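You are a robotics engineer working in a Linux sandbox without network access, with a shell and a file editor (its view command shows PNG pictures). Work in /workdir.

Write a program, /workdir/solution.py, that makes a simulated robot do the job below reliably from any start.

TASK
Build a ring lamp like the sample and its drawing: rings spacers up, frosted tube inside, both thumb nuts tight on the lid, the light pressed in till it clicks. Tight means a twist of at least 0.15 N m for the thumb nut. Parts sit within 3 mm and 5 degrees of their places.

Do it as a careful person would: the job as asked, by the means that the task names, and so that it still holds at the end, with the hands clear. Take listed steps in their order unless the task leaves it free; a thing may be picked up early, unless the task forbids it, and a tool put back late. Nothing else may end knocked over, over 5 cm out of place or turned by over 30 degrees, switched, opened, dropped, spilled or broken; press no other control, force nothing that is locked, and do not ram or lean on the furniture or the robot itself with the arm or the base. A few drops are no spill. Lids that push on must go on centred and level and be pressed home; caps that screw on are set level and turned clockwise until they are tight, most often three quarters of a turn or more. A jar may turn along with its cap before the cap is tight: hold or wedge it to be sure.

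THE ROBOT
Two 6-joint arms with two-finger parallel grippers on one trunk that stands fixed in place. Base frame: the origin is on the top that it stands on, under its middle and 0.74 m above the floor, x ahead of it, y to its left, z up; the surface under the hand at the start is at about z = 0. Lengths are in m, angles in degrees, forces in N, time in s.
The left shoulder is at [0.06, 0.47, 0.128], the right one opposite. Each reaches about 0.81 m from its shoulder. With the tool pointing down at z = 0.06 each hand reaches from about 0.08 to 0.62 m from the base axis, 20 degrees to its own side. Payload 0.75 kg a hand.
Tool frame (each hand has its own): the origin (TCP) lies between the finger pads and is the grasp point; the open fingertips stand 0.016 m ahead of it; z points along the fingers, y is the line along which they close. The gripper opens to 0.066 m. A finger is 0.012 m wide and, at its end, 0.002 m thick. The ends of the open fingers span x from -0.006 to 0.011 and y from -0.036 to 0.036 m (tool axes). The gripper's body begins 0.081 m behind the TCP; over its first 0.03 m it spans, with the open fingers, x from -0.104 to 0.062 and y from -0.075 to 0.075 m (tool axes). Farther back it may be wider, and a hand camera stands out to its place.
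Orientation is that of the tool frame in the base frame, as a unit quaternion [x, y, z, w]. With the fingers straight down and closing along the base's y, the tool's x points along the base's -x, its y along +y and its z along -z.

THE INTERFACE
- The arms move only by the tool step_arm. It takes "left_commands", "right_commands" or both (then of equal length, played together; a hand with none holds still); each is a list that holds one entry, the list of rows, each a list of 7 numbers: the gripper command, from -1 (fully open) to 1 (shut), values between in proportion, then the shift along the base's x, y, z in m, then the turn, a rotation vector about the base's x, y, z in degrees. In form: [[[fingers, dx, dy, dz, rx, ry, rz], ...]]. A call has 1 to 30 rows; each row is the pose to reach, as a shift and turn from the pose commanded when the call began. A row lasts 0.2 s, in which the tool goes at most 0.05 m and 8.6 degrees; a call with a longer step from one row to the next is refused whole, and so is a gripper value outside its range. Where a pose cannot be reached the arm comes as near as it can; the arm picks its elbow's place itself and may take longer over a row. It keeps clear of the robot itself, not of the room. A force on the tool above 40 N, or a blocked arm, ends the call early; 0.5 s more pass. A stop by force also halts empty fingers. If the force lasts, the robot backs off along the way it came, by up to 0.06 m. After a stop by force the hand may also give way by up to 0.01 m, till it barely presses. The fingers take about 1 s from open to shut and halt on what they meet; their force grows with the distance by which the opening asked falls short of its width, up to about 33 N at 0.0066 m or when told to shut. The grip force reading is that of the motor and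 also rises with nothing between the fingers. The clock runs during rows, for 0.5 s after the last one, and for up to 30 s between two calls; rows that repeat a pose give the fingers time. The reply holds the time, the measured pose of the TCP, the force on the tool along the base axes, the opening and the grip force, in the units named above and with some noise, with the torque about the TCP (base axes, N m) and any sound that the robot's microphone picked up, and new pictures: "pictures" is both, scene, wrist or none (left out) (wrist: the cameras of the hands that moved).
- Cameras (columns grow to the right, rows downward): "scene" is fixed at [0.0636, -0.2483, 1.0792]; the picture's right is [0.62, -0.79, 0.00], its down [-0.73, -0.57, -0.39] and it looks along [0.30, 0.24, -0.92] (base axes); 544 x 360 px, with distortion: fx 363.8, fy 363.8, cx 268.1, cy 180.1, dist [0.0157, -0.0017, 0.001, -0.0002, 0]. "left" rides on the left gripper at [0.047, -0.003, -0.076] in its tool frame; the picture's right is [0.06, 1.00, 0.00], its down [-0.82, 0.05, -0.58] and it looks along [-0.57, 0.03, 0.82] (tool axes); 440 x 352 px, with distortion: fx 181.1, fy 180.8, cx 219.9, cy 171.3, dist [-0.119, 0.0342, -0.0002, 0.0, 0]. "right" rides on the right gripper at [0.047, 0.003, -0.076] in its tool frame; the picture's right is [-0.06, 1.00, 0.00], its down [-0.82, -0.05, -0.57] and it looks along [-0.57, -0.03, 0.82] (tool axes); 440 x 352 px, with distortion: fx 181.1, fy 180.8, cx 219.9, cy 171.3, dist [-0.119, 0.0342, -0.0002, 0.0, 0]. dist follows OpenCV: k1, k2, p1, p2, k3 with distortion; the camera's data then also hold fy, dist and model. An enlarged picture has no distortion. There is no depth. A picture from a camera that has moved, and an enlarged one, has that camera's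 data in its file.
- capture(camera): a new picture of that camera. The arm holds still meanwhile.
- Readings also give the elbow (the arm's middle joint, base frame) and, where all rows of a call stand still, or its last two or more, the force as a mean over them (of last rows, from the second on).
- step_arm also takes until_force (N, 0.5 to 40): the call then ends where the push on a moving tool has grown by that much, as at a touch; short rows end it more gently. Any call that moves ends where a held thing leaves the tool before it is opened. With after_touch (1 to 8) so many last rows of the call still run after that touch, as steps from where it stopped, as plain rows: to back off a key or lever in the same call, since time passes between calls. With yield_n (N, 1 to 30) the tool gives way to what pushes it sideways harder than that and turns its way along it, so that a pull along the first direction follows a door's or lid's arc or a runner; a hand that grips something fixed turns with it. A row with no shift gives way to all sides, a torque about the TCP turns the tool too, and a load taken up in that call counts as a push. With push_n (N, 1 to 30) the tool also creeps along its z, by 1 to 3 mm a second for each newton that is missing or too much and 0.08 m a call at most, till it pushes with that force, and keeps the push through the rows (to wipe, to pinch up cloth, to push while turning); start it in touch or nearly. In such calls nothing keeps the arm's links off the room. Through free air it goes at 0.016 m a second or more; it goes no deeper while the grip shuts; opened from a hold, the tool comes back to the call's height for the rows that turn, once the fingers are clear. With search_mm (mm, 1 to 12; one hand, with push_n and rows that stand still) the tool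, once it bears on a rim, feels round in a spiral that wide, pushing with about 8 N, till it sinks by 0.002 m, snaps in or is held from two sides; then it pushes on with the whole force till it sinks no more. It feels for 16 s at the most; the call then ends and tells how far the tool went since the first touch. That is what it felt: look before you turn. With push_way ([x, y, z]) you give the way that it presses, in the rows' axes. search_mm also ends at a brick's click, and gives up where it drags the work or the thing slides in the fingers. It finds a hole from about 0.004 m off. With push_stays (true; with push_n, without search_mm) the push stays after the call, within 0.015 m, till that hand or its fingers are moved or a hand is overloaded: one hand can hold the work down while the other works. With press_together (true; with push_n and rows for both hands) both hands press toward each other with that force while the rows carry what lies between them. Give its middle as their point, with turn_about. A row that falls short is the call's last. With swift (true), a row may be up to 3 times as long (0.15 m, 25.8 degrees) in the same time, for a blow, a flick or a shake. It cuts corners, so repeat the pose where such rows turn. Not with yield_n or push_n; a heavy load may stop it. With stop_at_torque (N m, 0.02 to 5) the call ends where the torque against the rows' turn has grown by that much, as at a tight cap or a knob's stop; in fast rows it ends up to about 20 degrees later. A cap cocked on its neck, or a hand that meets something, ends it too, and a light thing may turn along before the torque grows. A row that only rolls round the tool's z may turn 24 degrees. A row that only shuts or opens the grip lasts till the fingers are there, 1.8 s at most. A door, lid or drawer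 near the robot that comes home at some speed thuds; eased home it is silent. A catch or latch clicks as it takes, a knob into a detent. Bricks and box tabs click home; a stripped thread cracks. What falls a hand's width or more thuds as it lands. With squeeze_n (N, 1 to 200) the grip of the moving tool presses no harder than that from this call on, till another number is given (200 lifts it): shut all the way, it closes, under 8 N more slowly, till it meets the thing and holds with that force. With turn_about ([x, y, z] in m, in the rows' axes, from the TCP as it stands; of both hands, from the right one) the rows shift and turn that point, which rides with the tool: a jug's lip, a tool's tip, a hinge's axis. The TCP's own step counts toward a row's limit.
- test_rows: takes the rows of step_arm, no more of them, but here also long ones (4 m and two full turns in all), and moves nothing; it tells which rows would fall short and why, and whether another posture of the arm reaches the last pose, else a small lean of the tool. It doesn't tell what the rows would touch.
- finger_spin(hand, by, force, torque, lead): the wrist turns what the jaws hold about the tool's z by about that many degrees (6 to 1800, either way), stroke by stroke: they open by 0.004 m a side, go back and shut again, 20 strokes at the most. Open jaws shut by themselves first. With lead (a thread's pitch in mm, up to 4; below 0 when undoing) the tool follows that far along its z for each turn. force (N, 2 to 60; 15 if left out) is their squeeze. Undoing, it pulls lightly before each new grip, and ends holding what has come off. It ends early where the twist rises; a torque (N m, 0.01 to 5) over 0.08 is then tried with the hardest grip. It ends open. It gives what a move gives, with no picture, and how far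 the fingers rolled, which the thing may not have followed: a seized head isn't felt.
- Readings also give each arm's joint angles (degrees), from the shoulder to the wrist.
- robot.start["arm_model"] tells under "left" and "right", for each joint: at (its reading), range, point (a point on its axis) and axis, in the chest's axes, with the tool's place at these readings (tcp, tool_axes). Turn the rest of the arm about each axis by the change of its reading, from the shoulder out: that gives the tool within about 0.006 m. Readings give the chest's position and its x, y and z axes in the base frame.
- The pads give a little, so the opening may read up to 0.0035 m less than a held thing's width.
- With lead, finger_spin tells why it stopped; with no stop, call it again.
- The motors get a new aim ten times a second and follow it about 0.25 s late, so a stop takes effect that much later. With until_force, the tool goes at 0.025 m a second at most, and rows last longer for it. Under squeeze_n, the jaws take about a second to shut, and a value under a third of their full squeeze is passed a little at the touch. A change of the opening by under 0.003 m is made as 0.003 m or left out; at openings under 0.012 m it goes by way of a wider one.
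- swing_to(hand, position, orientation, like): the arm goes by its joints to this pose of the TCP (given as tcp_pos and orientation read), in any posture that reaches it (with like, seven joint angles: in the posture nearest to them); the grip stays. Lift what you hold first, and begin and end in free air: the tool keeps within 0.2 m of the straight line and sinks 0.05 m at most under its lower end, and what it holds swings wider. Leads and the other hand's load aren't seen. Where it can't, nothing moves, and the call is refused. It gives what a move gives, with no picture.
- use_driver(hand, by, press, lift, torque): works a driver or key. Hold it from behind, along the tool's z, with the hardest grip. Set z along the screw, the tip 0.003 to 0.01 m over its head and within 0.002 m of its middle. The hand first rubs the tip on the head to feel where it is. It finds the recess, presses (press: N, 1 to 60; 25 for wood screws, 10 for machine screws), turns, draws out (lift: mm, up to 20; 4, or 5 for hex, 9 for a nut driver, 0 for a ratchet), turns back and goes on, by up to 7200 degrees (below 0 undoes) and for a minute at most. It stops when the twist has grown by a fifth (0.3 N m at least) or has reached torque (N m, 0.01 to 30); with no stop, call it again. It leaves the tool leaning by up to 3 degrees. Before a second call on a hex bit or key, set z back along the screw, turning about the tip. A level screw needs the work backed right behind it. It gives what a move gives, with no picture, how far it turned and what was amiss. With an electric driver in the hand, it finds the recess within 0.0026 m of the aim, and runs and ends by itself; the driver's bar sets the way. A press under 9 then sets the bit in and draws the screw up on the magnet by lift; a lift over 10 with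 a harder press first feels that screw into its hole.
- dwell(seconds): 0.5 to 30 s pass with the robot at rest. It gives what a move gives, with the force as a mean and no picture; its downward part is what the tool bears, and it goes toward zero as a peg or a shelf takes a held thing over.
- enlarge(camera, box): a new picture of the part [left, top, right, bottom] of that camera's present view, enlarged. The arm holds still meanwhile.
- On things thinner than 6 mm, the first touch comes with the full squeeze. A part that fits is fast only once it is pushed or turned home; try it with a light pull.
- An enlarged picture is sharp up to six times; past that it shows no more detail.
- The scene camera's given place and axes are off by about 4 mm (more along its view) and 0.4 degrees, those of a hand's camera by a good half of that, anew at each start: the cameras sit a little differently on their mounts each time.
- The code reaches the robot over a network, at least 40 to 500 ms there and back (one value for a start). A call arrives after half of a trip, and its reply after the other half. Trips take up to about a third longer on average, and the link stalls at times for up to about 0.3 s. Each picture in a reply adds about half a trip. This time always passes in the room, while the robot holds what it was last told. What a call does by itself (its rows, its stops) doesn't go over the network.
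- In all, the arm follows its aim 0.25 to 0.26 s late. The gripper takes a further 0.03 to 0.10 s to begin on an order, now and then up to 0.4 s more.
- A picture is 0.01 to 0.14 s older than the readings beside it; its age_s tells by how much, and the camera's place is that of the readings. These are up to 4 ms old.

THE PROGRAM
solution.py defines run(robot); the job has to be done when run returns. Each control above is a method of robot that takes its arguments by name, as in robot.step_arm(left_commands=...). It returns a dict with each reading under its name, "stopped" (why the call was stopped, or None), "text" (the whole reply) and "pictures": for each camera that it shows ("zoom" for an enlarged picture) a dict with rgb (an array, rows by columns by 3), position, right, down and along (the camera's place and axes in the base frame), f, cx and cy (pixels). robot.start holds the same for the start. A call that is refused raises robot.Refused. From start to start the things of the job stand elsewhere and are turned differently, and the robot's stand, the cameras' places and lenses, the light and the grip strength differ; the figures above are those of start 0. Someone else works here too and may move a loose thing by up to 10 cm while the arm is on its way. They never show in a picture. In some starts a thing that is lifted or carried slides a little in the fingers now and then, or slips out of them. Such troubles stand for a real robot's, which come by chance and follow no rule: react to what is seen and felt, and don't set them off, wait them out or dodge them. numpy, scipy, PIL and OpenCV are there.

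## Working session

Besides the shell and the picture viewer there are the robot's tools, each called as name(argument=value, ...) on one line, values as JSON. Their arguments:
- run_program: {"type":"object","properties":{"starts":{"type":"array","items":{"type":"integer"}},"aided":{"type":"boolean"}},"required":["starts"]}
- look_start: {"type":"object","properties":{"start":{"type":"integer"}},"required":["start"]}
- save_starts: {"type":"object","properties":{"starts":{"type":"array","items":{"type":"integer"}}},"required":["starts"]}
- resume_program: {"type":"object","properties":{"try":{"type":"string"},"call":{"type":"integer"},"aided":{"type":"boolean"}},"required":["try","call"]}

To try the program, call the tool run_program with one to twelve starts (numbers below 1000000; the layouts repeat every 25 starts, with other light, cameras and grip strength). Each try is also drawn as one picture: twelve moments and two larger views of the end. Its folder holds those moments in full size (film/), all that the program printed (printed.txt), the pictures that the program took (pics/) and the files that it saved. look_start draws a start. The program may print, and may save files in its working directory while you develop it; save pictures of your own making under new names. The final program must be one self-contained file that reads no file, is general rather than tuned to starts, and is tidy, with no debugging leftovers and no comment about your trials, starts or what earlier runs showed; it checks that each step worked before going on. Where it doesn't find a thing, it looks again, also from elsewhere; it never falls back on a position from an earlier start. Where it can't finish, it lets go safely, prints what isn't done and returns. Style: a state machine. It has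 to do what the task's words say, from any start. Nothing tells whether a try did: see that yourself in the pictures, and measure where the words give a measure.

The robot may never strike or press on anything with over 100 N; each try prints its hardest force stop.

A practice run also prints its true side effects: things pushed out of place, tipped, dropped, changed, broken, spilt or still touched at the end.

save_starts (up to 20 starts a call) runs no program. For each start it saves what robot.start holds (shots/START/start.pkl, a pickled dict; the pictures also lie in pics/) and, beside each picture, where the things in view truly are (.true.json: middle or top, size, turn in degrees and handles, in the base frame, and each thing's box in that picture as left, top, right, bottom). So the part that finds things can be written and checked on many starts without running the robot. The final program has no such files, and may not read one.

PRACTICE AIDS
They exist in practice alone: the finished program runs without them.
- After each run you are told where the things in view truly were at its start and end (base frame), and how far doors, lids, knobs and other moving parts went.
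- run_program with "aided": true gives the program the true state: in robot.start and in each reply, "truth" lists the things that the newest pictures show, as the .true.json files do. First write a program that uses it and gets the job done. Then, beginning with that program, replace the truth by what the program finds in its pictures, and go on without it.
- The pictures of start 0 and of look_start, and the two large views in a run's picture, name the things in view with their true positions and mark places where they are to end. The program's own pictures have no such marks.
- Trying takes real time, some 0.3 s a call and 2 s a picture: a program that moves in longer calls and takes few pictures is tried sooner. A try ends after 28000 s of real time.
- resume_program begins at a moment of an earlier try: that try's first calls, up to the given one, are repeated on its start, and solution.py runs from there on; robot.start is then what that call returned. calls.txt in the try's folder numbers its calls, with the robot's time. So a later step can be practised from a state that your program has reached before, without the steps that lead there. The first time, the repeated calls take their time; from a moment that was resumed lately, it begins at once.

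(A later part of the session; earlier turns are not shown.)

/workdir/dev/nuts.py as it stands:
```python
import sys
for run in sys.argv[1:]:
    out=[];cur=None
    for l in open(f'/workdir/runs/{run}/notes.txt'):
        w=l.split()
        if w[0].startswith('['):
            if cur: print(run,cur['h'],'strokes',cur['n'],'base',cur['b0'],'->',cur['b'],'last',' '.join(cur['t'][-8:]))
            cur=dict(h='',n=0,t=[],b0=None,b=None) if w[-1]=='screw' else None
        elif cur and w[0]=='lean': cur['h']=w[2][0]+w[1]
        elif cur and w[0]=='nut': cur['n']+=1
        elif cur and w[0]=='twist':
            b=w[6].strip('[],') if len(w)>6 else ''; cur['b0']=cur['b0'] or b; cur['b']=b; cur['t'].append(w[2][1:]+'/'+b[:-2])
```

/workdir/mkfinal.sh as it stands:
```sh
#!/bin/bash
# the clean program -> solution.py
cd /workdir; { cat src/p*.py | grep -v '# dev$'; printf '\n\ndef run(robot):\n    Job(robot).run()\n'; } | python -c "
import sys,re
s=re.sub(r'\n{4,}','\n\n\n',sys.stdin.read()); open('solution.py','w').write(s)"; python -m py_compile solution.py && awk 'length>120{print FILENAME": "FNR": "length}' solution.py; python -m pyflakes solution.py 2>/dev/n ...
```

run_program(starts=[49,50,51,52,53,54,55,56], aided=true)

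```text
start 49: the program ran to its end; ended at 2023 s after 708 calls; force stops 0; side effects: none; picture: runs/057_start49/film.png
truly, at the start (base frame, m): lamp base middle [0.364, 0.004, 0.078], turned -90.0 degrees; frosted tube middle [0.441, -0.438, 0.055], turned -122.0 degrees; lamp lid middle [0.336, 0.512, 0.005], turned 3.0 degrees; small lamp ring middle [0.155, -0.08, 0.007], turned -35.0 degrees; medium lamp ring middle [0.299, 0.331, 0.007], turned -109.0 degrees; large lamp ring middle [0.48, -0.165, 0.007], turned -78.0 degrees; widest lamp ring middle [0.489, 0.157, 0.007], turned 0.0 degrees; widest lamp ring middle [0.238, -0.309, 0.007], turned -123.0 degrees; large lamp ring middle [0.489, 0.362, 0.007], turned -29.0 degrees; medium lamp ring middle [0.428, -0.331, 0.007], turned -87.0 degrees; small lamp ring middle [0.31, 0.183, 0.007], turned -163.0 degrees; thumb nut middle [0.273, 0.07, 0.008], turned -55.0 degrees; thumb nut middle [0.201, 0.038, 0.008], turned -95.0 degrees; lamp light middle [0.472, 0.033, 0.018], turned -93.0 degrees
truly, at the end (base frame, m): lamp base middle [0.366, 0.003, 0.078], turned -91.0 degrees; lamp lid middle [0.366, 0.003, 0.142], turned -91.0 degrees; small lamp ring middle [0.365, 0.003, 0.131], turned -91.0 degrees; medium lamp ring middle [0.366, 0.003, 0.047], turned -90.0 degrees; large lamp ring middle [0.365, 0.003, 0.103], turned -91.0 degrees; widest lamp ring middle [0.366, 0.003, 0.075], turned -91.0 degrees; widest lamp ring middle [0.365, 0.003, 0.089], turned -91.0 degrees; large lamp ring middle [0.366, 0.003, 0.061], turned -91.0 degrees; medium lamp ring middle [0.365, 0.003, 0.117], turned 89.0 degrees; small lamp ring middle [0.366, 0.004, 0.033], turned -91.0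 degrees; thumb nut middle [0.365, -0.033, 0.155], turned 68.0 degrees; thumb nut middle [0.366, 0.039, 0.155], turned 103.0 degrees; lamp light middle [0.366, 0.003, 0.149], turned 65.0 degrees; large engraved plate middle [0.195, -0.78, 0.064], turned -90.0 degrees; large drilled plate middle [0.327, -0.78, 0.057], turned -90.0 degrees
Setback: the right arm stopped: stopped in row 10 (right hand): the held thing left the tool; the commanded pose is now the measured one
cpu 192

start 50: the program ran to its end; ended at 2369 s after 810 calls; force stops 0; side effects: none; picture: runs/057_start50/film.png
truly, at the start (base frame, m): lamp base middle [0.351, 0.008, 0.078], turned -94.0 degrees; frosted tube middle [0.405, -0.399, 0.055], turned -106.0 degrees; lamp lid middle [0.359, 0.513, 0.005], turned -17.0 degrees; small lamp ring middle [0.284, -0.131, 0.007], turned -70.0 degrees; medium lamp ring middle [0.195, 0.354, 0.007], turned -135.0 degrees; large lamp ring middle [0.494, -0.078, 0.007], turned -90.0 degrees; widest lamp ring middle [0.488, 0.19, 0.007], turned -8.0 degrees; widest lamp ring middle [0.235, -0.3, 0.007], turned -71.0 degrees; large lamp ring middle [0.441, 0.415, 0.007], turned -61.0 degrees; medium lamp ring middle [0.492, -0.267, 0.007], turned -126.0 degrees; small lamp ring middle [0.325, 0.156, 0.007], turned -124.0 degrees; thumb nut middle [0.212, 0.036, 0.008], turned -76.0 degrees; thumb nut middle [0.207, -0.021, 0.008], turned -113.0 degrees; lamp light middle [0.494, 0.055, 0.018], turned -75.0 degrees
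truly, at the end (base frame, m): lamp base middle [0.351, 0.007, 0.078], turned -96.0 degrees; lamp lid middle [0.351, 0.006, 0.142], turned -96.0 degrees; small lamp ring middle [0.352, 0.007, 0.033], turned -96.0 degrees; medium lamp ring middle [0.352, 0.008, 0.047], turned -97.0 degrees; large lamp ring middle [0.351, 0.007, 0.103], turned -96.0 degrees; widest lamp ring middle [0.351, 0.006, 0.089], turned -95.0 degrees; widest lamp ring middle [0.351, 0.007, 0.075], turned -95.0 degrees; large lamp ring middle [0.351, 0.007, 0.061], turned 84.0 degrees; medium lamp ring middle [0.351, 0.007, 0.117], turned -96.0 degrees; small lamp ring middle [0.351, 0.007, 0.131], turned -96.0 degrees; thumb nut middle [0.355, 0.043, 0.155], turned 161.0 degrees; thumb nut middle [0.348, -0.029, 0.155], turned 67.0 degrees; lamp light middle [0.351, 0.007, 0.149], turned 110.0 degrees; large engraved plate middle [0.195, -0.78, 0.064], turned -90.0 degrees; large drilled plate middle [0.327, -0.78, 0.057], turned -90.0 degrees
Setback: the light is not where it was
Setback: the right arm stopped: stopped in row 8 (right hand): the held thing left the tool; the commanded pose is now the measured one
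cpu 271

start 51: the program ran to its end; ended at 2126 s after 760 calls; force stops 0; side effects: none; picture: runs/057_start51/film.png
truly, at the start (base frame, m): lamp base middle [0.322, 0.008, 0.078], turned -98.0 degrees; frosted tube middle [0.491, -0.448, 0.055], turned -72.0 degrees; lamp lid middle [0.338, 0.49, 0.005], turned 10.0 degrees; small lamp ring middle [0.211, -0.12, 0.007], turned -87.0 degrees; medium lamp ring middle [0.21, 0.325, 0.007], turned -112.0 degrees; large lamp ring middle [0.49, -0.16, 0.007], turned -74.0 degrees; widest lamp ring middle [0.486, 0.195, 0.007], turned 4.0 degrees; widest lamp ring middle [0.265, -0.298, 0.007], turned -95.0 degrees; large lamp ring middle [0.486, 0.394, 0.007], turned -18.0 degrees; medium lamp ring middle [0.539, -0.327, 0.007], turned -114.0 degrees; small lamp ring middle [0.275, 0.191, 0.007], turned -179.0 degrees; thumb nut middle [0.183, 0.037, 0.008], turned -62.0 degrees; thumb nut middle [0.196, -0.01, 0.008], turned -109.0 degrees; lamp light middle [0.446, 0.068, 0.018], turned -119.0 degrees
truly, at the end (base frame, m): lamp base middle [0.324, 0.008, 0.078], turned -98.0 degrees; lamp lid middle [0.324, 0.008, 0.142], turned 83.0 degrees; small lamp ring middle [0.325, 0.009, 0.033], turned -97.0 degrees; medium lamp ring middle [0.325, 0.008, 0.047], turned -97.0 degrees; large lamp ring middle [0.324, 0.008, 0.103], turned 82.0 degrees; widest lamp ring middle [0.324, 0.008, 0.089], turned -98.0 degrees; widest lamp ring middle [0.325, 0.009, 0.075], turned -98.0 degrees; large lamp ring middle [0.325, 0.008, 0.061], turned -98.0 degrees; medium lamp ring middle [0.324, 0.008, 0.117], turned -97.0 degrees; small lamp ring middle [0.325, 0.009, 0.131], turned 83.0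 degrees; thumb nut middle [0.329, 0.044, 0.155], turned -6.0 degrees; thumb nut middle [0.32, -0.027, 0.155], turned 124.0 degrees; lamp light middle [0.324, 0.008, 0.149], turned 35.0 degrees; large engraved plate middle [0.195, -0.78, 0.064], turned -90.0 degrees; large drilled plate middle [0.327, -0.78, 0.057], turned -90.0 degrees
Setback: the small is not where it was
cpu 198

start 52: the program ran to its end; ended at 1946 s after 710 calls; force stops 0; side effects: none; picture: runs/057_start52/film.png
truly, at the start (base frame, m): lamp base middle [0.355, 0.026, 0.078], turned -92.0 degrees; frosted tube middle [0.324, -0.315, 0.055], turned -77.0 degrees; lamp lid middle [0.383, 0.465, 0.005], turned 25.0 degrees; small lamp ring middle [0.278, -0.151, 0.007], turned -86.0 degrees; medium lamp ring middle [0.194, 0.343, 0.007], turned -99.0 degrees; large lamp ring middle [0.428, -0.151, 0.007], turned -76.0 degrees; widest lamp ring middle [0.427, 0.197, 0.007], turned -13.0 degrees; widest lamp ring middle [0.165, -0.299, 0.007], turned -97.0 degrees; large lamp ring middle [0.448, 0.374, 0.007], turned -47.0 degrees; medium lamp ring middle [0.491, -0.314, 0.007], turned -103.0 degrees; small lamp ring middle [0.259, 0.21, 0.007], turned -166.0 degrees; thumb nut middle [0.197, 0.091, 0.008], turned -94.0 degrees; thumb nut middle [0.196, 0.017, 0.008], turned -73.0 degrees; lamp light middle [0.473, 0.046, 0.018], turned -63.0 degrees
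truly, at the end (base frame, m): lamp base middle [0.357, 0.026, 0.078], turned -95.0 degrees; lamp lid middle [0.356, 0.026, 0.142], turned 85.0 degrees; small lamp ring middle [0.357, 0.026, 0.13], turned -95.0 degrees; medium lamp ring middle [0.357, 0.026, 0.047], turned 85.0 degrees; large lamp ring middle [0.357, 0.026, 0.06], turned -95.0 degrees; widest lamp ring middle [0.357, 0.025, 0.074], turned -96.0 degrees; widest lamp ring middle [0.356, 0.026, 0.088], turned 85.0 degrees; large lamp ring middle [0.357, 0.025, 0.102], turned 85.0 degrees; medium lamp ring middle [0.357, 0.026, 0.116], turned -95.0 degrees; small lamp ring middle [0.357, 0.026, 0.033], turned -95.0 degrees; thumb nut middle [0.36, 0.062, 0.154], turned -175.0 degrees; thumb nut middle [0.354, -0.01, 0.154], turned -37.0 degrees; lamp light middle [0.356, 0.026, 0.148], turned -125.0 degrees; large engraved plate middle [0.195, -0.78, 0.064], turned -90.0 degrees; large drilled plate middle [0.327, -0.78, 0.057], turned -90.0 degrees
cpu 141

start 53: the program ran to its end; ended at 1860 s after 690 calls; force stops 0; side effects: none; picture: runs/057_start53/film.png
truly, at the start (base frame, m): lamp base middle [0.358, 0.023, 0.078], turned -96.0 degrees; frosted tube middle [0.329, -0.305, 0.055], turned -79.0 degrees; lamp lid middle [0.318, 0.496, 0.005], turned -10.0 degrees; small lamp ring middle [0.18, -0.104, 0.007], turned -64.0 degrees; medium lamp ring middle [0.275, 0.33, 0.007], turned -130.0 degrees; large lamp ring middle [0.42, -0.163, 0.007], turned -89.0 degrees; widest lamp ring middle [0.483, 0.196, 0.007], turned -24.0 degrees; widest lamp ring middle [0.185, -0.31, 0.007], turned -142.0 degrees; large lamp ring middle [0.462, 0.404, 0.007], turned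 -64.0 degrees; medium lamp ring middle [0.47, -0.301, 0.007], turned -88.0 degrees; small lamp ring middle [0.258, 0.155, 0.007], turned -174.0 degrees; thumb nut middle [0.197, 0.068, 0.008], turned -111.0 degrees; thumb nut middle [0.198, 0.006, 0.008], turned -113.0 degrees; lamp light middle [0.509, 0.028, 0.018], turned -78.0 degrees
truly, at the end (base frame, m): lamp base middle [0.359, 0.022, 0.078], turned -97.0 degrees; lamp lid middle [0.359, 0.023, 0.142], turned -97.0 degrees; small lamp ring middle [0.359, 0.022, 0.131], turned -97.0 degrees; medium lamp ring middle [0.359, 0.023, 0.047], turned -97.0 degrees; large lamp ring middle [0.359, 0.022, 0.103], turned -98.0 degrees; widest lamp ring middle [0.359, 0.022, 0.075], turned -98.0 degrees; widest lamp ring middle [0.358, 0.022, 0.089], turned 83.0 degrees; large lamp ring middle [0.359, 0.022, 0.061], turned -98.0 degrees; medium lamp ring middle [0.358, 0.022, 0.117], turned -97.0 degrees; small lamp ring middle [0.359, 0.022, 0.033], turned -98.0 degrees; thumb nut middle [0.354, -0.014, 0.155], turned 69.0 degrees; thumb nut middle [0.363, 0.058, 0.155], turned -125.0 degrees; lamp light middle [0.359, 0.023, 0.149], turned -91.0 degrees; large engraved plate middle [0.195, -0.78, 0.064], turned -90.0 degrees; large drilled plate middle [0.327, -0.78, 0.057], turned -90.0 degrees
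cpu 139

start 54: the program ran to its end; ended at 1939 s after 715 calls; force stops 0; side effects: none; picture: runs/057_start54/film.png
truly, at the start (base frame, m): lamp base middle [0.359, 0.009, 0.078], turned -99.0 degrees; frosted tube middle [0.431, -0.47, 0.055], turned -87.0 degrees; lamp lid middle [0.296, 0.487, 0.005], turned 5.0 degrees; small lamp ring middle [0.206, -0.11, 0.007], turned -104.0 degrees; medium lamp ring middle [0.275, 0.33, 0.007], turned -130.0 degrees; large lamp ring middle [0.467, -0.159, 0.007], turned -64.0 degrees; widest lamp ring middle [0.442, 0.185, 0.007], turned -13.0 degrees; widest lamp ring middle [0.269, -0.311, 0.007], turned -86.0 degrees; large lamp ring middle [0.453, 0.368, 0.007], turned -53.0 degrees; medium lamp ring middle [0.542, -0.319, 0.007], turned -83.0 degrees; small lamp ring middle [0.155, 0.15, 0.007], turned -174.0 degrees; thumb nut middle [0.179, 0.04, 0.008], turned -90.0 degrees; thumb nut middle [0.241, 0.041, 0.008], turned -102.0 degrees; lamp light middle [0.481, 0.009, 0.018], turned -108.0 degrees
truly, at the end (base frame, m): lamp base middle [0.361, 0.011, 0.078], turned -97.0 degrees; frosted tube middle [0.361, 0.011, 0.081], turned -123.0 degrees; lamp lid middle [0.36, 0.011, 0.142], turned 83.0 degrees; small lamp ring middle [0.361, 0.01, 0.131], turned -97.0 degrees; medium lamp ring middle [0.362, 0.01, 0.047], turned -97.0 degrees; large lamp ring middle [0.361, 0.011, 0.103], turned 83.0 degrees; widest lamp ring middle [0.361, 0.01, 0.075], turned -97.0 degrees; widest lamp ring middle [0.361, 0.011, 0.089], turned -97.0 degrees; large lamp ring middle [0.361, 0.01, 0.061], turned -96.0 degrees; medium lamp ring middle [0.361, 0.011, 0.117], turned -97.0 degrees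; small lamp ring middle [0.361, 0.01, 0.033], turned -97.0 degrees; thumb nut middle [0.365, 0.047, 0.155], turned 60.0 degrees; thumb nut middle [0.357, -0.025, 0.155], turned 39.0 degrees; lamp light middle [0.36, 0.011, 0.149], turned 97.0 degrees; large engraved plate middle [0.195, -0.78, 0.064], turned -90.0 degrees; large drilled plate middle [0.327, -0.78, 0.057], turned -90.0 degrees
Setback: the right arm stopped: stopped in row 8 (right hand): the held thing left the tool; the commanded pose is now the measured one
cpu 176

start 55: the program ran to its end; ended at 2135 s after 744 calls; force stops 0; side effects: none; picture: runs/057_start55/film.png
truly, at the start (base frame, m): lamp base middle [0.345, 0.033, 0.078], turned -87.0 degrees; frosted tube middle [0.323, -0.328, 0.055], turned -110.0 degrees; lamp lid middle [0.229, 0.497, 0.005], turned 14.0 degrees; small lamp ring middle [0.179, -0.105, 0.007], turned -37.0 degrees; medium lamp ring middle [0.25, 0.33, 0.007], turned -127.0 degrees; large lamp ring middle [0.424, -0.157, 0.007], turned -79.0 degrees; widest lamp ring middle [0.43, 0.2, 0.007], turned -20.0 degrees; widest lamp ring middle [0.188, -0.295, 0.007], turned -84.0 degrees; large lamp ring middle [0.458, 0.369, 0.007], turned -43.0 degrees; medium lamp ring middle [0.533, -0.331, 0.007], turned -116.0 degrees; small lamp ring middle [0.276, 0.19, 0.007], turned -173.0 degrees; thumb nut middle [0.197, 0.057, 0.008], turned -117.0 degrees; thumb nut middle [0.242, 0.025, 0.008], turned -87.0 degrees; lamp light middle [0.477, -0.044, 0.018], turned -89.0 degrees
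truly, at the end (base frame, m): lamp base middle [0.346, 0.031, 0.078], turned -90.0 degrees; frosted tube middle [0.346, 0.031, 0.081], turned 180.0 degrees; lamp lid middle [0.346, 0.032, 0.142], turned 90.0 degrees; small lamp ring middle [0.346, 0.031, 0.131], turned -90.0 degrees; medium lamp ring middle [0.347, 0.031, 0.047], turned -90.0 degrees; large lamp ring middle [0.346, 0.031, 0.103], turned -90.0 degrees; widest lamp ring middle [0.347, 0.031, 0.075], turned -90.0 degrees; widest lamp ring middle [0.346, 0.032, 0.089], turned 91.0 degrees; large lamp ring middle [0.347, 0.031, 0.061], turned -90.0 degrees; medium lamp ring middle [0.346, 0.031, 0.117], turned -90.0 degrees; small lamp ring middle [0.347, 0.031, 0.033], turned -90.0 degrees; thumb nut middle [0.346, 0.067, 0.155], turned -25.0 degrees; thumb nut middle [0.346, -0.005, 0.155], turned 160.0 degrees; lamp light middle [0.346, 0.031, 0.149], turned -22.0 degrees; large engraved plate middle [0.195, -0.78, 0.064], turned -90.0 degrees; large drilled plate middle [0.327, -0.78, 0.057], turned -90.0 degrees
Setback: the right arm stopped: stopped in row 6 (right hand): the held thing left the tool; the commanded pose is now the measured one
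cpu 187

start 56: the program ran to its end; ended at 1755 s after 645 calls; force stops 0; side effects: none; picture: runs/057_start56/film.png
truly, at the start (base frame, m): lamp base middle [0.351, 0.023, 0.078], turned -86.0 degrees; frosted tube middle [0.434, -0.452, 0.055], turned -115.0 degrees; lamp lid middle [0.319, 0.514, 0.005], turned 26.0 degrees; small lamp ring middle [0.284, -0.127, 0.007], turned -48.0 degrees; medium lamp ring middle [0.248, 0.333, 0.007], turned -100.0 degrees; large lamp ring middle [0.446, -0.142, 0.007], turned -78.0 degrees; widest lamp ring middle [0.456, 0.196, 0.007], turned 7.0 degrees; widest lamp ring middle [0.232, -0.299, 0.007], turned -92.0 degrees; large lamp ring middle [0.475, 0.388, 0.007], turned -80.0 degrees; medium lamp ring middle [0.411, -0.306, 0.007], turned -94.0 degrees; small lamp ring middle [0.299, 0.186, 0.007], turned -128.0 degrees; thumb nut middle [0.198, 0.032, 0.008], turned -100.0 degrees; lamp light middle [0.5, 0.05, 0.018], turned -62.0 degrees
truly, at the end (base frame, m): lamp base middle [0.351, 0.023, 0.078], turned -87.0 degrees; lamp lid middle [0.351, 0.023, 0.142], turned 93.0 degrees; small lamp ring middle [0.352, 0.023, 0.131], turned -87.0 degrees; medium lamp ring middle [0.352, 0.022, 0.047], turned -87.0 degrees; large lamp ring middle [0.351, 0.023, 0.103], turned -87.0 degrees; widest lamp ring middle [0.351, 0.023, 0.075], turned -87.0 degrees; widest lamp ring middle [0.351, 0.023, 0.089], turned -87.0 degrees; large lamp ring middle [0.352, 0.023, 0.061], turned -87.0 degrees; medium lamp ring middle [0.351, 0.023, 0.117], turned 93.0 degrees; small lamp ring middle [0.351, 0.023, 0.033], turned -88.0 degrees; thumb nut middle [0.353, -0.013, 0.155], turned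 171.0 degrees; thumb nut middle [0.349, 0.059, 0.155], turned -155.0 degrees; lamp light middle [0.351, 0.023, 0.149], turned 60.0 degrees; large engraved plate middle [0.195, -0.78, 0.064], turned -90.0 degrees; large drilled plate middle [0.327, -0.78, 0.057], turned -90.0 degrees
cpu 156
```

```bash
cd /workdir && cat dev/sum.sh && dev/sum.sh 057 | cut -c1-220 | head -80
```

```text
#!/bin/bash
cd /workdir; for d in runs/$1_start*; do echo "== $d $(grep '^\[' $d/notes.txt | tail -1)"; awk '/^\[/{k=$4" "$5} /stroke/{c[k]++} END{for(x in c) if(c[x]>(x~/sink/?26:7)) printf "%s:%d  ",x,c[x]}' $d/notes.txt; grep -E "SETBACK|reseat" $d/notes.txt | tr '\n' ';'; echo; python dev/nuts.py ${d#runs/} | cut -d' ' -f2-; done
== runs/057_start49 [706] t=2017 step 13 finish
8 sink:28      SETBACK the right arm stopped: stopped in row 10 (right hand): the held thing left the tool; the commanded pose is now the measured one;
l0 strokes 8 base -90.0 -> -90.0 last .03/-90 .04/-90 .01/-90 .07/-90 .12/-90 .24/-90 .32/-90 .31/-90
r0 strokes 8 base -90.0 -> -91.0 last 0.01/-90 .03/-90 .03/-90 .03/-90 .07/-90 .25/-90 .3/-90 .31/-91
== runs/057_start50 [808] t=2364 step 13 finish
    SETBACK the light is not where it was;    SETBACK the right arm stopped: stopped in row 8 (right hand): the held thing left the tool; the commanded pose is now the measured one;
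l0 strokes 8 base -94.0 -> -95.0 last .02/-94 .01/-94 .06/-95 .18/-95 .18/-95 .2/-95 .22/-95 .28/-95
r0 strokes 8 base -95.0 -> -96.0 last .04/-96 .05/-96 .03/-96 .14/-96 .19/-96 .23/-96 .3/-96 .27/-96
== runs/057_start51 [758] t=2120 step 13 finish
5 thread:14      SETBACK the small is not where it was;
l0 strokes 8 base -97.0 -> -96.0 last .0/-96 .0/-96 .01/-96 .07/-96 .13/-96 .3/-96 .21/-96 .28/-96
r0 strokes 8 base -96.0 -> -98.0 last .01/-97 .02/-97 .03/-97 .04/-98 .1/-98 .28/-98 .27/-98 .36/-98
== runs/057_start52 [708] t=1940 step 13 finish

l0 strokes 9 base -92.0 -> -94.0 last .09/-93 .15/-94 .13/-94 .14/-94 .14/-94 .29/-94 .35/-94 .34/-94
r2 strokes 9 base -94.0 -> -95.0 last .04/-95 .07/-95 .04/-95 .08/-95 .06/-95 .34/-95 .36/-95 .28/-95
== runs/057_start53 [688] t=1854 step 13 finish
8 sink:34  
l0 strokes 8 base -96.0 -> -96.0 last 0.0/-96 .05/-96 .06/-96 .01/-96 .08/-96 .24/-96 .26/-96 .21/-96
r0 strokes 8 base -96.0 -> -97.0 last .04/-97 0.01/-97 .02/-97 .03/-97 .14/-97 .21/-97 .24/-97 .26/-97
== runs/057_start54 [713] t=1934 step 13 finish
    SETBACK the right arm stopped: stopped in row 8 (right hand): the held thing left the tool; the commanded pose is now the measured one;
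l0 strokes 9 base -99.0 -> -96.0 last .09/-96 .16/-96 .19/-96 .16/-96 .24/-96 .19/-96 .24/-96 .24/-96
r0 strokes 8 base -96.0 -> -97.0 last .01/-97 .02/-97 0.02/-97 .1/-97 .1/-97 .34/-97 .34/-97 .26/-97
== runs/057_start55 [742] t=2129 step 13 finish
    SETBACK the right arm stopped: stopped in row 6 (right hand): the held thing left the tool; the commanded pose is now the measured one;
l0 strokes 9 base -87.0 -> -87.0 last .06/-87 .14/-87 .19/-87 .2/-87 .21/-87 .26/-87 .2/-87 .21/-87
r3 strokes 8 base -88.0 -> -90.0 last .08/-89 0.05/-90 .03/-90 0.0/-90 .11/-90 .2/-90 .27/-90 .29/-90
== runs/057_start56 [643] t=1749 step 13 finish

l0 strokes 8 base -86.0 -> -86.0 last .02/-86 .03/-86 .02/-86 .08/-86 .13/-86 .22/-86 .24/-86 .33/-86
r0 strokes 8 base -86.0 -> -87.0 last .01/-87 .02/-87 0.01/-87 .0/-87 .16/-87 .24/-87 .35/-87 .36/-87
```

View /workdir/runs/057_start50/film.png

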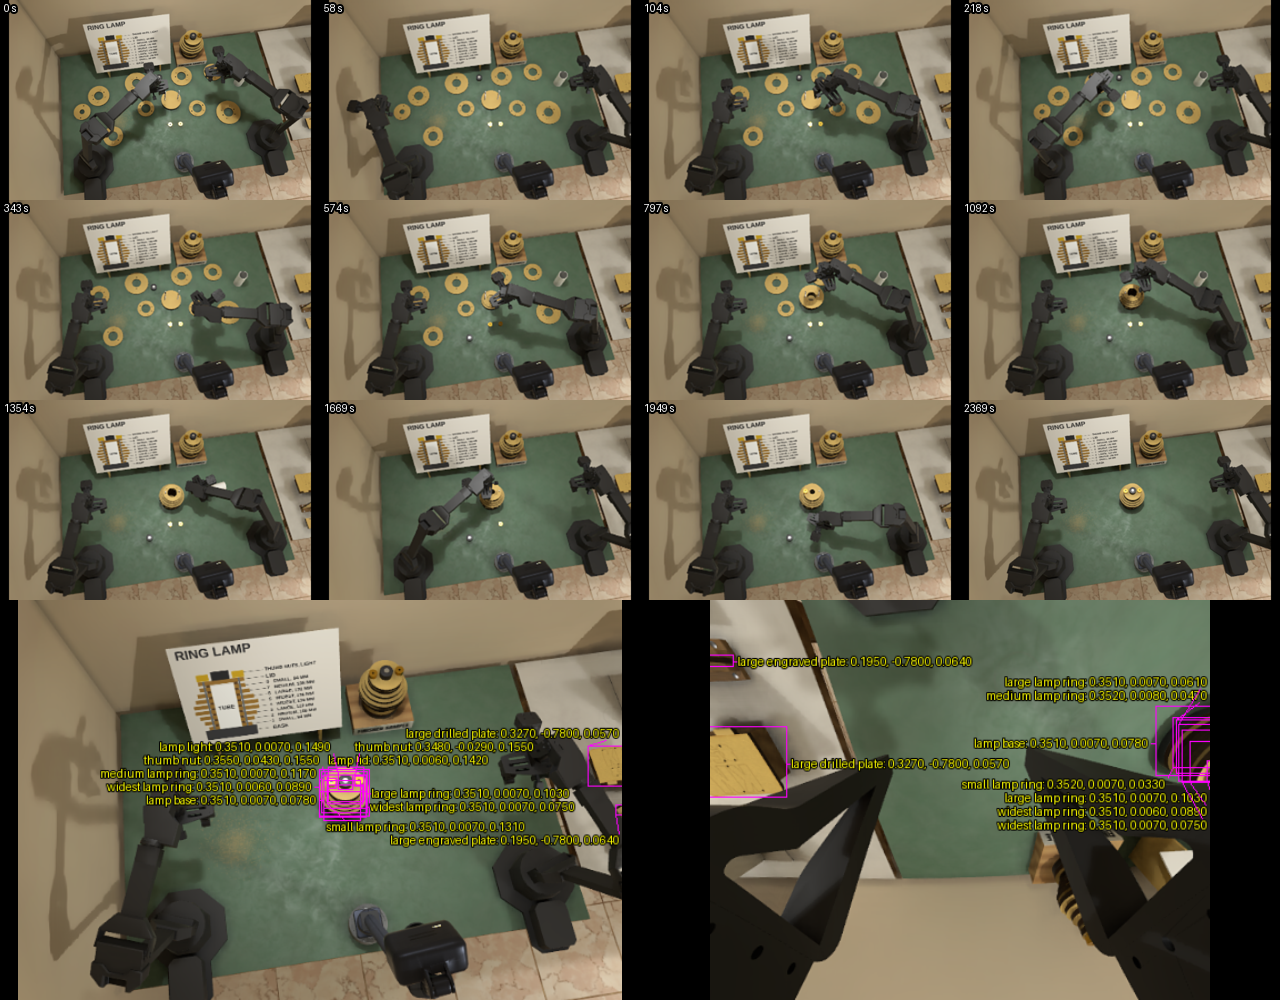

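```bash
cd /workdir && for s in 49 50 54 55; do echo "== $s"; grep -n -B7 -A3 "held thing left" runs/057_start$s/notes.txt | cut -c1-190; done; ./mkfinal.sh; cp solution.py dev/final_058.py; grep -n "dev\|note(\|overlay\|truth\|open(" solution.py | head
```

```text
== 49
88-    plan right widest [46.82  0.    8.  ] [ 127.28 -127.28   -0.  ] [0.36 0.01 0.16] [0.   0.05 0.27]
89-[121] t=454 step 3 inspect
90-    lamp [ 0.21  0.02  0.   -0.    0.   -0.11] 0.79 507 [([0.364, 0.004, 0.078], -90.0, 0)] -90.0
91-[123] t=464 step 3 pick
92-    before [-0.49 -0.22 -0.21 -0.08 -0.03 -0.03] 0.85 110
93-    before [ 0.15 -0.05  0.09  0.    0.09  0.03] 0.82 98
94-    opening 0.0405 0.042 [-0.08  0.01  0.08 -0.11 -0.01  0.02]
95:    stop stopped in row 10 (right hand): the held thing left the tool; the commanded pose is now the measured one
96:    SETBACK the right arm stopped: stopped in row 10 (right hand): the held thing left the tool; the commanded pose is now the measured one
97-[131] t=485 step 3 recover
98-[138] t=495 step 3 search
99-    seen nut 0.99 [201.23  39.57  16.  ] [-0. -0. -0.] 0.91 276
== 50
225-    plan right tube [ 0.    6.17 -1.14] [ 110.4  -110.4    29.58] [0.36 0.01 0.24] [0.   0.08 0.53]
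226-[304] t=1087 step 8 inspect
227-    lamp [ 0.21  0.28  0.   -0.   -0.   -0.17] 0.71 374 [([0.351, 0.008, 0.078], -94.0, 0)] -94.2
228-[306] t=1098 step 8 pick
229-    before [-0.07  0.06  1.71  0.01 -0.01  0.  ] 0.95 91
230-    before [ 0.03 -0.15  0.04 -0.01 -0.04 -0.  ] 0.9 86
231-    opening 0.0473 0.0478 [-0.    0.57  0.37  0.09 -0.17 -0.2 ]
232:    stop stopped in row 8 (right hand): the held thing left the tool; the commanded pose is now the measured one
233:    SETBACK the right arm stopped: stopped in row 8 (right hand): the held thing left the tool; the commanded pose is now the measured one
234-[314] t=1119 step 8 recover
235-[320] t=1129 step 8 search
236-    seen nut 0.99 [219.89  36.39  16.  ] [ 0. -0. -0.] 0.97 288
== 54
130-    placed [-0.24 -0.03  0.33 -0.1  -0.06  0.  ] 0.83 190
131-[165] t=564 step 5 choose
132-    plan right large [ 41.85 -11.21   8.  ] [142.8  109.58   0.  ] [0.35 0.01 0.17] [0.25 0.24 0.3 ]
133-[165] t=564 step 5 pick
134-    before [ 0.28  0.14  0.25 -0.01  0.02  0.14] 0.84 106
135-    before [ 0.27  0.05  0.01  0.03  0.03 -0.25] 0.87 96
136-    opening 0.0347 0.0349 [-0.21 -0.45 -1.5   0.14  0.21 -0.07]
137:    stop stopped in row 8 (right hand): the held thing left the tool; the commanded pose is now the measured one
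138:    SETBACK the right arm stopped: stopped in row 8 (right hand): the held thing left the tool; the commanded pose is now the measured one
139-[177] t=595 step 5 recover
140-[185] t=612 step 5 search
141-    seen small 0.99 [ 201.94 -110.05    9.  ] [ 0.    0.   75.82] 0.89 527
== 55
368-    lamp [-0.02  0.2  -0.   -0.   -0.    0.14] 0.78 334 [([0.345, 0.033, 0.078], -87.0, 0)] -87.4
369-[482] t=1393 step 11 pick
370-    back 65 68
371-    before [ 0.19 -0.09  0.56 -0.   -0.03  0.  ] 0.9 65
372-    back 67 68
373-    before [-0.05 -0.08 -0.16  0.   -0.02  0.  ] 0.93 67
374-    opening 0.0229 0.0236 [ 0.49 -0.36 -0.11  0.04  0.01 -0.01]
375:    stop stopped in row 6 (right hand): the held thing left the tool; the commanded pose is now the measured one
376:    SETBACK the right arm stopped: stopped in row 6 (right hand): the held thing left the tool; the commanded pose is now the measured one
377-[491] t=1416 step 11 recover
378-[499] t=1435 step 11 search
379-    seen light 0.94 [ 320.99 -459.69   36.  ] [ 0.  0. -0.] 0.76 319
2015 solution.py
```

```bash
cd /workdir && cat src/p1_base.py src/p3_arm.py | grep -v '# dev$'
```

```text
"""Builds the ring lamp: eight rings, the tube, the lid, two thumb nuts and the light.

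The hands lie degrees away from where their motors read them, so the program
first learns each arm's errors from the rings on the mat. After that every
part is found, picked up, measured in the hand and set in place by sight.
Lengths are in metres; angles are in radians unless a name says otherwise.
"""
import itertools
from collections import Counter
from contextlib import suppress
from dataclasses import dataclass, field

import cv2
import numpy as np
from scipy import ndimage
from scipy.linalg import block_diag
from scipy.spatial import ConvexHull, cKDTree
from scipy.spatial.transform import Rotation

# The parts.
RING_RADIUS = {"small": 0.04685, "medium": 0.05382, "large": 0.0608, "widest": 0.0678}
PLATE_RADIUS = {**RING_RADIUS, "lid": 0.04685}
RING_ORDER = ["small", "medium", "large", "widest", "widest", "large", "medium", "small"]
RING_BORE, LID_BORE = 0.02585, 0.01375
PLATE_THICKNESS, RING_PITCH = 0.009, 0.014
SPACER_WIDTH, SPACER_OFFSET = 0.008, 0.0265
HOLE_RADIUS, ROD_RADIUS, ROD_OFFSET = 0.0033, 0.003, 0.036
BASE_RADIUS, BASE_TOP, ROD_LENGTH = 0.05585, 0.026, 0.130
TUBE_RADIUS, TUBE_BORE, TUBE_LENGTH = 0.0239, 0.0215, 0.110
NUT_RADIUS, NUT_COLLAR, NUT_BODY, NUT_HEIGHT = 0.0118, 0.007, 0.012, 0.016
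LIGHT_RADIUS, LIGHT_SPOT, LIGHT_HEAD, LIGHT_HEIGHT = 0.018, 0.007, 0.020, 0.036
RADIUS = {**PLATE_RADIUS, "base": BASE_RADIUS, "tube": TUBE_RADIUS, "nut": NUT_RADIUS, "light": LIGHT_RADIUS}
HEIGHT = {**dict.fromkeys(PLATE_RADIUS, PLATE_THICKNESS),
          "base": BASE_TOP, "tube": TUBE_LENGTH, "nut": NUT_HEIGHT, "light": LIGHT_HEIGHT}
# The small round parts as sets of cylinders: the radius, and how far below the top each begins and ends.
DRUMS = {"tube": [(TUBE_RADIUS, 0, TUBE_LENGTH)],
         "nut": [(NUT_RADIUS, 0, NUT_BODY), (NUT_COLLAR, NUT_BODY, NUT_HEIGHT), (ROD_RADIUS, 0, NUT_HEIGHT)],
         "light": [(LIGHT_RADIUS, 0, LIGHT_HEAD), (LID_BORE, LIGHT_HEAD, LIGHT_HEIGHT), (LIGHT_SPOT, 0, 0.001)]}
# The ways in which they come to rest: the tilt in degrees, and the height of the middle.
RESTS = {kind: [(0, HEIGHT[kind] / 2), (90, RADIUS[kind])] for kind in DRUMS}
RESTS["nut"] += [(180, NUT_HEIGHT / 2), (40, 0.0106)]
RESTS["light"] += [(180, LIGHT_HEIGHT / 2)]

# The robot.
HANDS = ("left", "right")
JOINTS = [0, 1, 3, 4, 5, 6]
FULL_OPENING, FINGERTIP, PAD_MIDDLE, WRIST = 0.066, 0.016, 0.0025, 0.2
UP = np.array([0.0, 0.0, 1.0])
DOWN = np.diag([-1.0, 1.0, -1.0])
DEG = np.pi / 180


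# ------------------------------------------------------------------ geometry

def turn(vector):
    return cv2.Rodrigues(np.asarray(vector, float))[0]


def turn_vector(matrix):
    return Rotation.from_matrix(matrix).as_rotvec()


def cross(a, b):
    return a[..., [1, 2, 0]] * b[..., [2, 0, 1]] - a[..., [2, 0, 1]] * b[..., [1, 2, 0]]


def unit(vectors):
    return vectors / (np.linalg.norm(vectors, axis=-1, keepdims=True) + 1e-12)


def heading(angle):
    return np.array([np.cos(angle), np.sin(angle), 0.0])


class Pose:
    """A place and a set of axes."""

    def __init__(self, p=(0, 0, 0), R=None):
        self.p = np.array(p, float)
        self.R = np.eye(3) if R is None else R

    def __matmul__(self, other):
        return Pose(self.p + self.R @ other.p, self.R @ other.R)

    def inverse(self):
        return Pose(-self.R.T @ self.p, self.R.T)

    def place(self, points):
        return np.asarray(points) @ self.R.T + self.p

    def shifted(self, shift):
        return Pose(self.p + shift, self.R)

    def nudged(self, twist):
        return Pose(self.p + twist[:3], turn(twist[3:6]) @ self.R)

    def twist_to(self, other):
        return np.r_[other.p - self.p, turn_vector(other.R @ self.R.T)]

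    @property
    def yaw(self):
        return np.arctan2(self.R[1, 0], self.R[0, 0])

    @property
    def tilt(self):
        return np.arccos(np.clip(abs(self.R[2, 2]), 0, 1))

    @property
    def upright(self):
        return self.R[2, 2] > 0.8


def level(x, y, z, yaw=0.0):
    return Pose((x, y, z), turn(yaw * UP))


def underside(kind):
    """The pose of a part's lower end in the axes of its top, and the other way round. The light's is its head's."""
    return Pose(-(LIGHT_HEAD if kind == "light" else HEIGHT[kind]) * UP, turn((np.pi, 0, 0)))


def apart(a, b):
    """The level distance between two points."""
    return np.hypot(a[0] - b[0], a[1] - b[1])


# ---------------------------------------------------------------- kinematics

class Chain:
    """One arm's kinematics: as its motors read it, and as it really stands."""

    OFFSET, GAIN, FLEX = slice(0, 6), slice(6, 12), slice(12, 18)
    FOOT, MOUNT, BLOOM = slice(18, 24), slice(24, 30), 30
    SPREAD = np.r_[np.array([2, 1, 1, 4, 2, 4]) * DEG, np.full(6, 0.002),
                   np.array([0.01, 0.03, 0.12, 0.3, 0.3, 0.3]) * DEG,
                   0.005, 0.005, 0.002, 0.5 * DEG, 0.5 * DEG, 0.01 * DEG,
                   np.full(3, 0.0025), np.full(3, 0.3 * DEG), 0.5]
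    MARGINS = np.array([(3, -3), (3, -3), (20, -3), (3, -3), (3, -3), (3, -3)]) * DEG
    LINK_MASS = np.array([0.8, 0.32, 0.41, 0.115, 0.6])

    def __init__(self, start, hand):
        model, chest = start["arm_model"][hand], np.array(start["chest position"])
        self.home = np.array(model["at"])[JOINTS] * DEG
        self.limits = np.array(model["range"])[JOINTS] * DEG
        self.points = np.array(model["point"])[JOINTS] + chest
        self.axes = unit(np.array(model["axis"])[JOINTS])
        self.tool = Pose(model["tcp"] + chest,
                         Rotation.from_matrix(np.transpose(model["tool_axes"])).as_matrix())
        picture = start["pictures"][hand]
        axes = Rotation.from_matrix(np.transpose([picture["right"], picture["down"], picture["along"]]))
        self.mount = read_pose(start, hand).inverse() @ Pose(picture["position"], axes.as_matrix())
        self.shoulder = self.points[1]
        self.errors = np.zeros(len(self.SPREAD))

    def frames(self, q):
        """The tool's pose, and a point on each joint's axis with its direction."""
        R, t = np.eye(3), np.zeros(3)
        points, axes = np.empty((6, 3)), np.empty((6, 3))
        for i in range(6):
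            points[i], axes[i] = R @ self.points[i] + t, R @ self.axes[i]
            R = R @ turn(self.axes[i] * (q[i] - self.home[i]))
            t = points[i] - R @ self.points[i]
        return Pose(t, R) @ self.tool, points, axes

    def nominal(self, q):
        return self.frames(q)[0]

    def jacobian(self, q):
        tool, points, axes = self.frames(q)
        return np.vstack([cross(axes, tool.p - points).T, axes.T])

    def load(self, q):
        """The torque of the arm's own weight on each joint."""
        tool, at, axes = self.frames(q)
        centres = np.array([0.3 * at[1] + 0.7 * at[2], 0.65 * at[2] + 0.35 * at[4],
                            0.18 * at[2] + 0.82 * at[4], tool.place((0, 0, -0.154)),
                            tool.place((-0.022, 0, -0.105))])
        levers = cross(centres[None] - at[:, None], -9.81 * UP)
        carried = np.triu(np.ones((6, 6)))[:, 1:] * self.LINK_MASS
        return np.einsum("jk,jkd,jd->j", carried, levers, axes)

    def actual(self, q, errors=None, load=None):
        e = self.errors if errors is None else errors
        load = self.load(q) if load is None else load
        tool = self.nominal(q + e[self.OFFSET] + e[self.GAIN] * (q - self.home) + e[self.FLEX] * load)
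        return Pose(self.shoulder).nudged(e[self.FOOT]) @ tool.shifted(-self.shoulder)

    def lens(self, errors=None):
        """The hand camera's real pose on the tool."""
        return self.mount.nudged((self.errors if errors is None else errors)[self.MOUNT])

    def solve(self, target, seed, forward=None, bounded=True):
        """Joint angles that bring the tool to the target or near it, and how far off it stays."""
        forward = forward or self.actual
        weight = np.array([1, 1, 1, 0.2, 0.2, 0.2])
        low, high = (self.limits + bounded * self.MARGINS).T
        q = np.array(seed, float)
        for _ in range(25):
            miss = forward(q).twist_to(target) * weight
            if np.linalg.norm(miss) < 1e-5:
                break
            J = self.jacobian(q) * weight[:, None]
            step = np.linalg.solve(J.T @ J + 1e-6 * np.eye(6), J.T @ miss)
            q = np.clip(q + step * min(1, 0.5 / np.abs(step).max()), low, high)
        return q, np.linalg.norm(miss)

    def first_guess(self, target):
        """Rough elbow-up joint angles for a pose of the tool."""
        wrist = target.place((0, 0, -WRIST)) - self.shoulder
        q = np.array([self.axes[0][2] * np.arctan2(wrist[1], wrist[0]), 0, 1.4, 0, 1.6, 0])
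        tool, _, axes = self.frames(q)
        q[5] = np.arctan2(axes[5] @ cross(tool.R[:, 1], target.R[:, 1]), tool.R[:, 1] @ target.R[:, 1])
        return q

    def joints_for(self, target):
        """The elbow-up joint angles for a target, or None where it is out of reach."""
        if not 0.2 < np.linalg.norm(target.place((0, 0, -WRIST)) - self.shoulder) < 0.61:
            return None
        q, miss = self.solve(target, self.first_guess(target))
        return q if miss < 1e-4 else None


def read_pose(reply, hand):
    return Pose(reply[f"{hand}_tcp_pos"], Rotation.from_quat(reply[f"{hand}_orientation"]).as_matrix())
# -------------------------------------------------------------------- motion

SAFE_HEIGHT, TURNING_X, FAR_X = 0.2, 0.41, 0.51


class Setback(Exception):
    """A step did not go as it should."""


def eased(count):
    """Shares of a way, from rest to rest."""
    return (1 - np.cos(np.pi * np.arange(1, count + 1) / count)) / 2


class Arm:
    """Moves one arm to real poses, allowing for its errors and its sag."""

    SAG = np.array([0, 0.17, 0.17, 0.2, 0.2, 0]) * DEG

    def __init__(self, robot, hand):
        self.robot, self.hand = robot, hand
        self.side = 1 if hand == "left" else -1
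        self.chain = Chain(robot.start, hand)
        self.gains = white_balance(robot.start["pictures"][hand]["rgb"])
        self.grip = -1.0
        self.snapped = False
        self.read(robot.start)
        self.goal = self.q
        self.aim = self.aim_for(self.q)

    def read(self, reply):
        rough = np.array(reply[f"{self.hand}_joint angles"])[JOINTS] * DEG
        self.q = self.chain.solve(read_pose(reply, self.hand), rough, self.chain.nominal, False)[0]
        self.opening = reply[f"{self.hand}_gripper_width"]
        self.moment = np.array(reply[f"{self.hand}_moment"])
        self.snapped |= any(sound in str(reply.get("heard")) for sound in ("snap", "click"))
        self.reply = reply

    @property
    def tool(self):
        return self.chain.actual(self.q)

    def station(self, x, y, z, yaw=0, roll=0, pitch=0):
        """A pose of the tool on this arm's own side, with its angles in degrees."""
        turns = turn((0, pitch * DEG, 0)) @ turn((roll * self.side * DEG, 0, 0)) @ turn(yaw * self.side * DEG * UP)
        return Pose((x, y * self.side, z), turns @ DOWN)

    def joints(self, target):
        q = self.chain.joints_for(target)
        if q is None:
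            raise Setback(f"a place is out of the {self.hand} arm's reach")
        return q

    def aim_for(self, q):
        """The pose to command so that the arm sags to these joint angles."""
        return self.chain.nominal(q - self.SAG * self.chain.load(q))

    def play(self, aims, **options):
        """Command these poses one after another."""
        aims = list(aims)
        while aims:
            rows, origin = [], self.aim
            while aims and len(rows) < 30 and np.linalg.norm(origin.twist_to(self.aim)[3:]) < 150 * DEG:
                step = self.aim.twist_to(aims[0])
                excess = max(np.linalg.norm(step[:3]) / 0.048, np.linalg.norm(step[3:]) / (8.4 * DEG))
                self.aim = aims.pop(0) if excess <= 1 else self.aim.nudged(step / np.ceil(excess))
                twist = origin.twist_to(self.aim)
                rows.append([float(v) for v in (self.grip, *twist[:3], *twist[3:] / DEG)])
            chosen = {name: value for name, value in options.items() if name != "pictures" or not aims}
            self.read(self.robot.step_arm(**{f"{self.hand}_commands": [rows]}, **chosen))
            if self.reply["stopped"]:
                self.goal, self.aim = self.q, self.aim_for(self.q)
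                raise Setback(f"the {self.hand} arm stopped: {self.reply['stopped']}")

    def way_to(self, target, speed, start):
        """Joint angles, one set for each row, that take the tool straight to a target."""
        first, end = self.chain.actual(start), self.joints(target)
        rows = max(np.linalg.norm(target.p - first.p) / (0.2 * speed), np.abs(end - start).max() / (5 * DEG))
        way = []
        for share in eased(int(rows) + 2) if rows > 0.02 else [1]:
            q = start + share * (end - start)
            pose = Pose(first.p + share * (target.p - first.p), self.chain.actual(q).R)
            way.append(self.chain.solve(pose, q)[0])
        return way

    def move(self, *targets, speed=0.15, rest=1, **options):
        way = [self.goal]
        for target in targets:
            way += self.way_to(target, speed, way[-1])
        self.goal = way[-1]
        self.play([self.aim_for(q) for q in way[1:] + rest * way[-1:]], **options)

    def travel(self, *targets, **options):
        """Move high over the bench, and turn only well in front of the drawing and the sample."""
        ends = (self.chain.actual(self.goal), targets[0])
        self.move(*[Pose((TURNING_X, *end.p[1:]), end.R) for end in ends if end.p[0] > TURNING_X], *targets, **options)

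    def settle(self, target, tolerance, tries=5):
        """Correct the aim until the tool stands at the target."""
        for _ in range(tries):
            miss = self.tool.twist_to(target)
            if max(np.hypot(*miss[:2]), abs(miss[2]), 0.08 * np.hypot(*miss[3:5])) < tolerance:
                break
            self.play([self.aim.nudged(0.8 * miss)] * 2)

    def slide(self, shift, step=0.004, rest=1, **options):
        """Shift the present aim along a straight line."""
        count = int(np.linalg.norm(shift) / step) + 1
        start, first, aims = self.goal, self.chain.actual(self.goal), []
        for share in np.arange(1, count + 1) / count:
            self.goal = self.chain.solve(first.shifted(share * np.array(shift)), self.goal, bounded=False)[0]
            aims.append(self.aim.nudged(self.aim_for(start).twist_to(self.aim_for(self.goal))))
        self.play(aims + rest * aims[-1:], **options)

    def rise(self, height):
        """Go straight up to this height, where the tool is lower. From under the drawing it backs out first."""
        if self.tool.p[0] > FAR_X:
            self.slide(-0.07 * self.tool.R[:, 2])
        if self.tool.p[2] < height:
            self.slide((height + 0.005 - min(self.tool.p[2], self.chain.actual(self.goal).p[2])) * UP, step=0.008)

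    def roll(self, angle, **options):
        """Roll the wrist to this angle, counted clockwise. Returns the twist that it then feels against the roll."""
        start, axis = self.goal, self.chain.frames(self.q)[2][5]
        self.goal = end = np.r_[start[:5], angle * np.sign(axis @ self.tool.R[:, 2])]
        way = np.linspace(start, end, int(abs(end[5] - start[5]) / (8 * DEG)) + 2)
        self.play([self.aim_for(q) for q in [*way[1:], end, end]], **options)
        return np.sign(start[5] - end[5]) * axis @ self.moment

    def swing(self, goal):
        """Go to joint angles by an absolute command, which also tells what the arm's present aim is."""
        aim = self.aim_for(goal)
        self.read(self.robot.swing_to(
            hand=self.hand, position=aim.p.tolist(), orientation=Rotation.from_matrix(aim.R).as_quat().tolist(),
            like=np.insert(goal / DEG, 2, 0).tolist()))
        self.goal, self.aim = goal, aim

    def ask_opening(self, opening):
        """Set the opening that the fingers take with the next move."""
        self.grip = float(np.clip(1 - 2 * opening / FULL_OPENING, -1, 1))

    def set_fingers(self, opening, rows=6, **options):
        self.ask_opening(opening)
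        self.play([self.aim] * rows, **options)

    def ease(self, opening, **options):
        """Set the fingers, with the arm at ease where it stands."""
        self.ask_opening(opening)
        self.goal = self.q
        self.play([self.aim_for(self.q)] * 5, **options)

    def view(self):
        """The picture that came with the last reply."""
        view = View(self.reply["pictures"][self.hand], self.tool @ self.chain.lens(), self.gains)
        view.bloom, view.tool, view.q = self.chain.errors[Chain.BLOOM], self.tool, self.q
        view.hide_fingers(view.tool, self.opening)
        return view

    def look(self):
        self.play([self.aim], pictures="wrist")
        return self.view()

    def look_from(self, *poses):
        self.travel(*poses, rest=3, pictures="wrist")
        return self.view()
```

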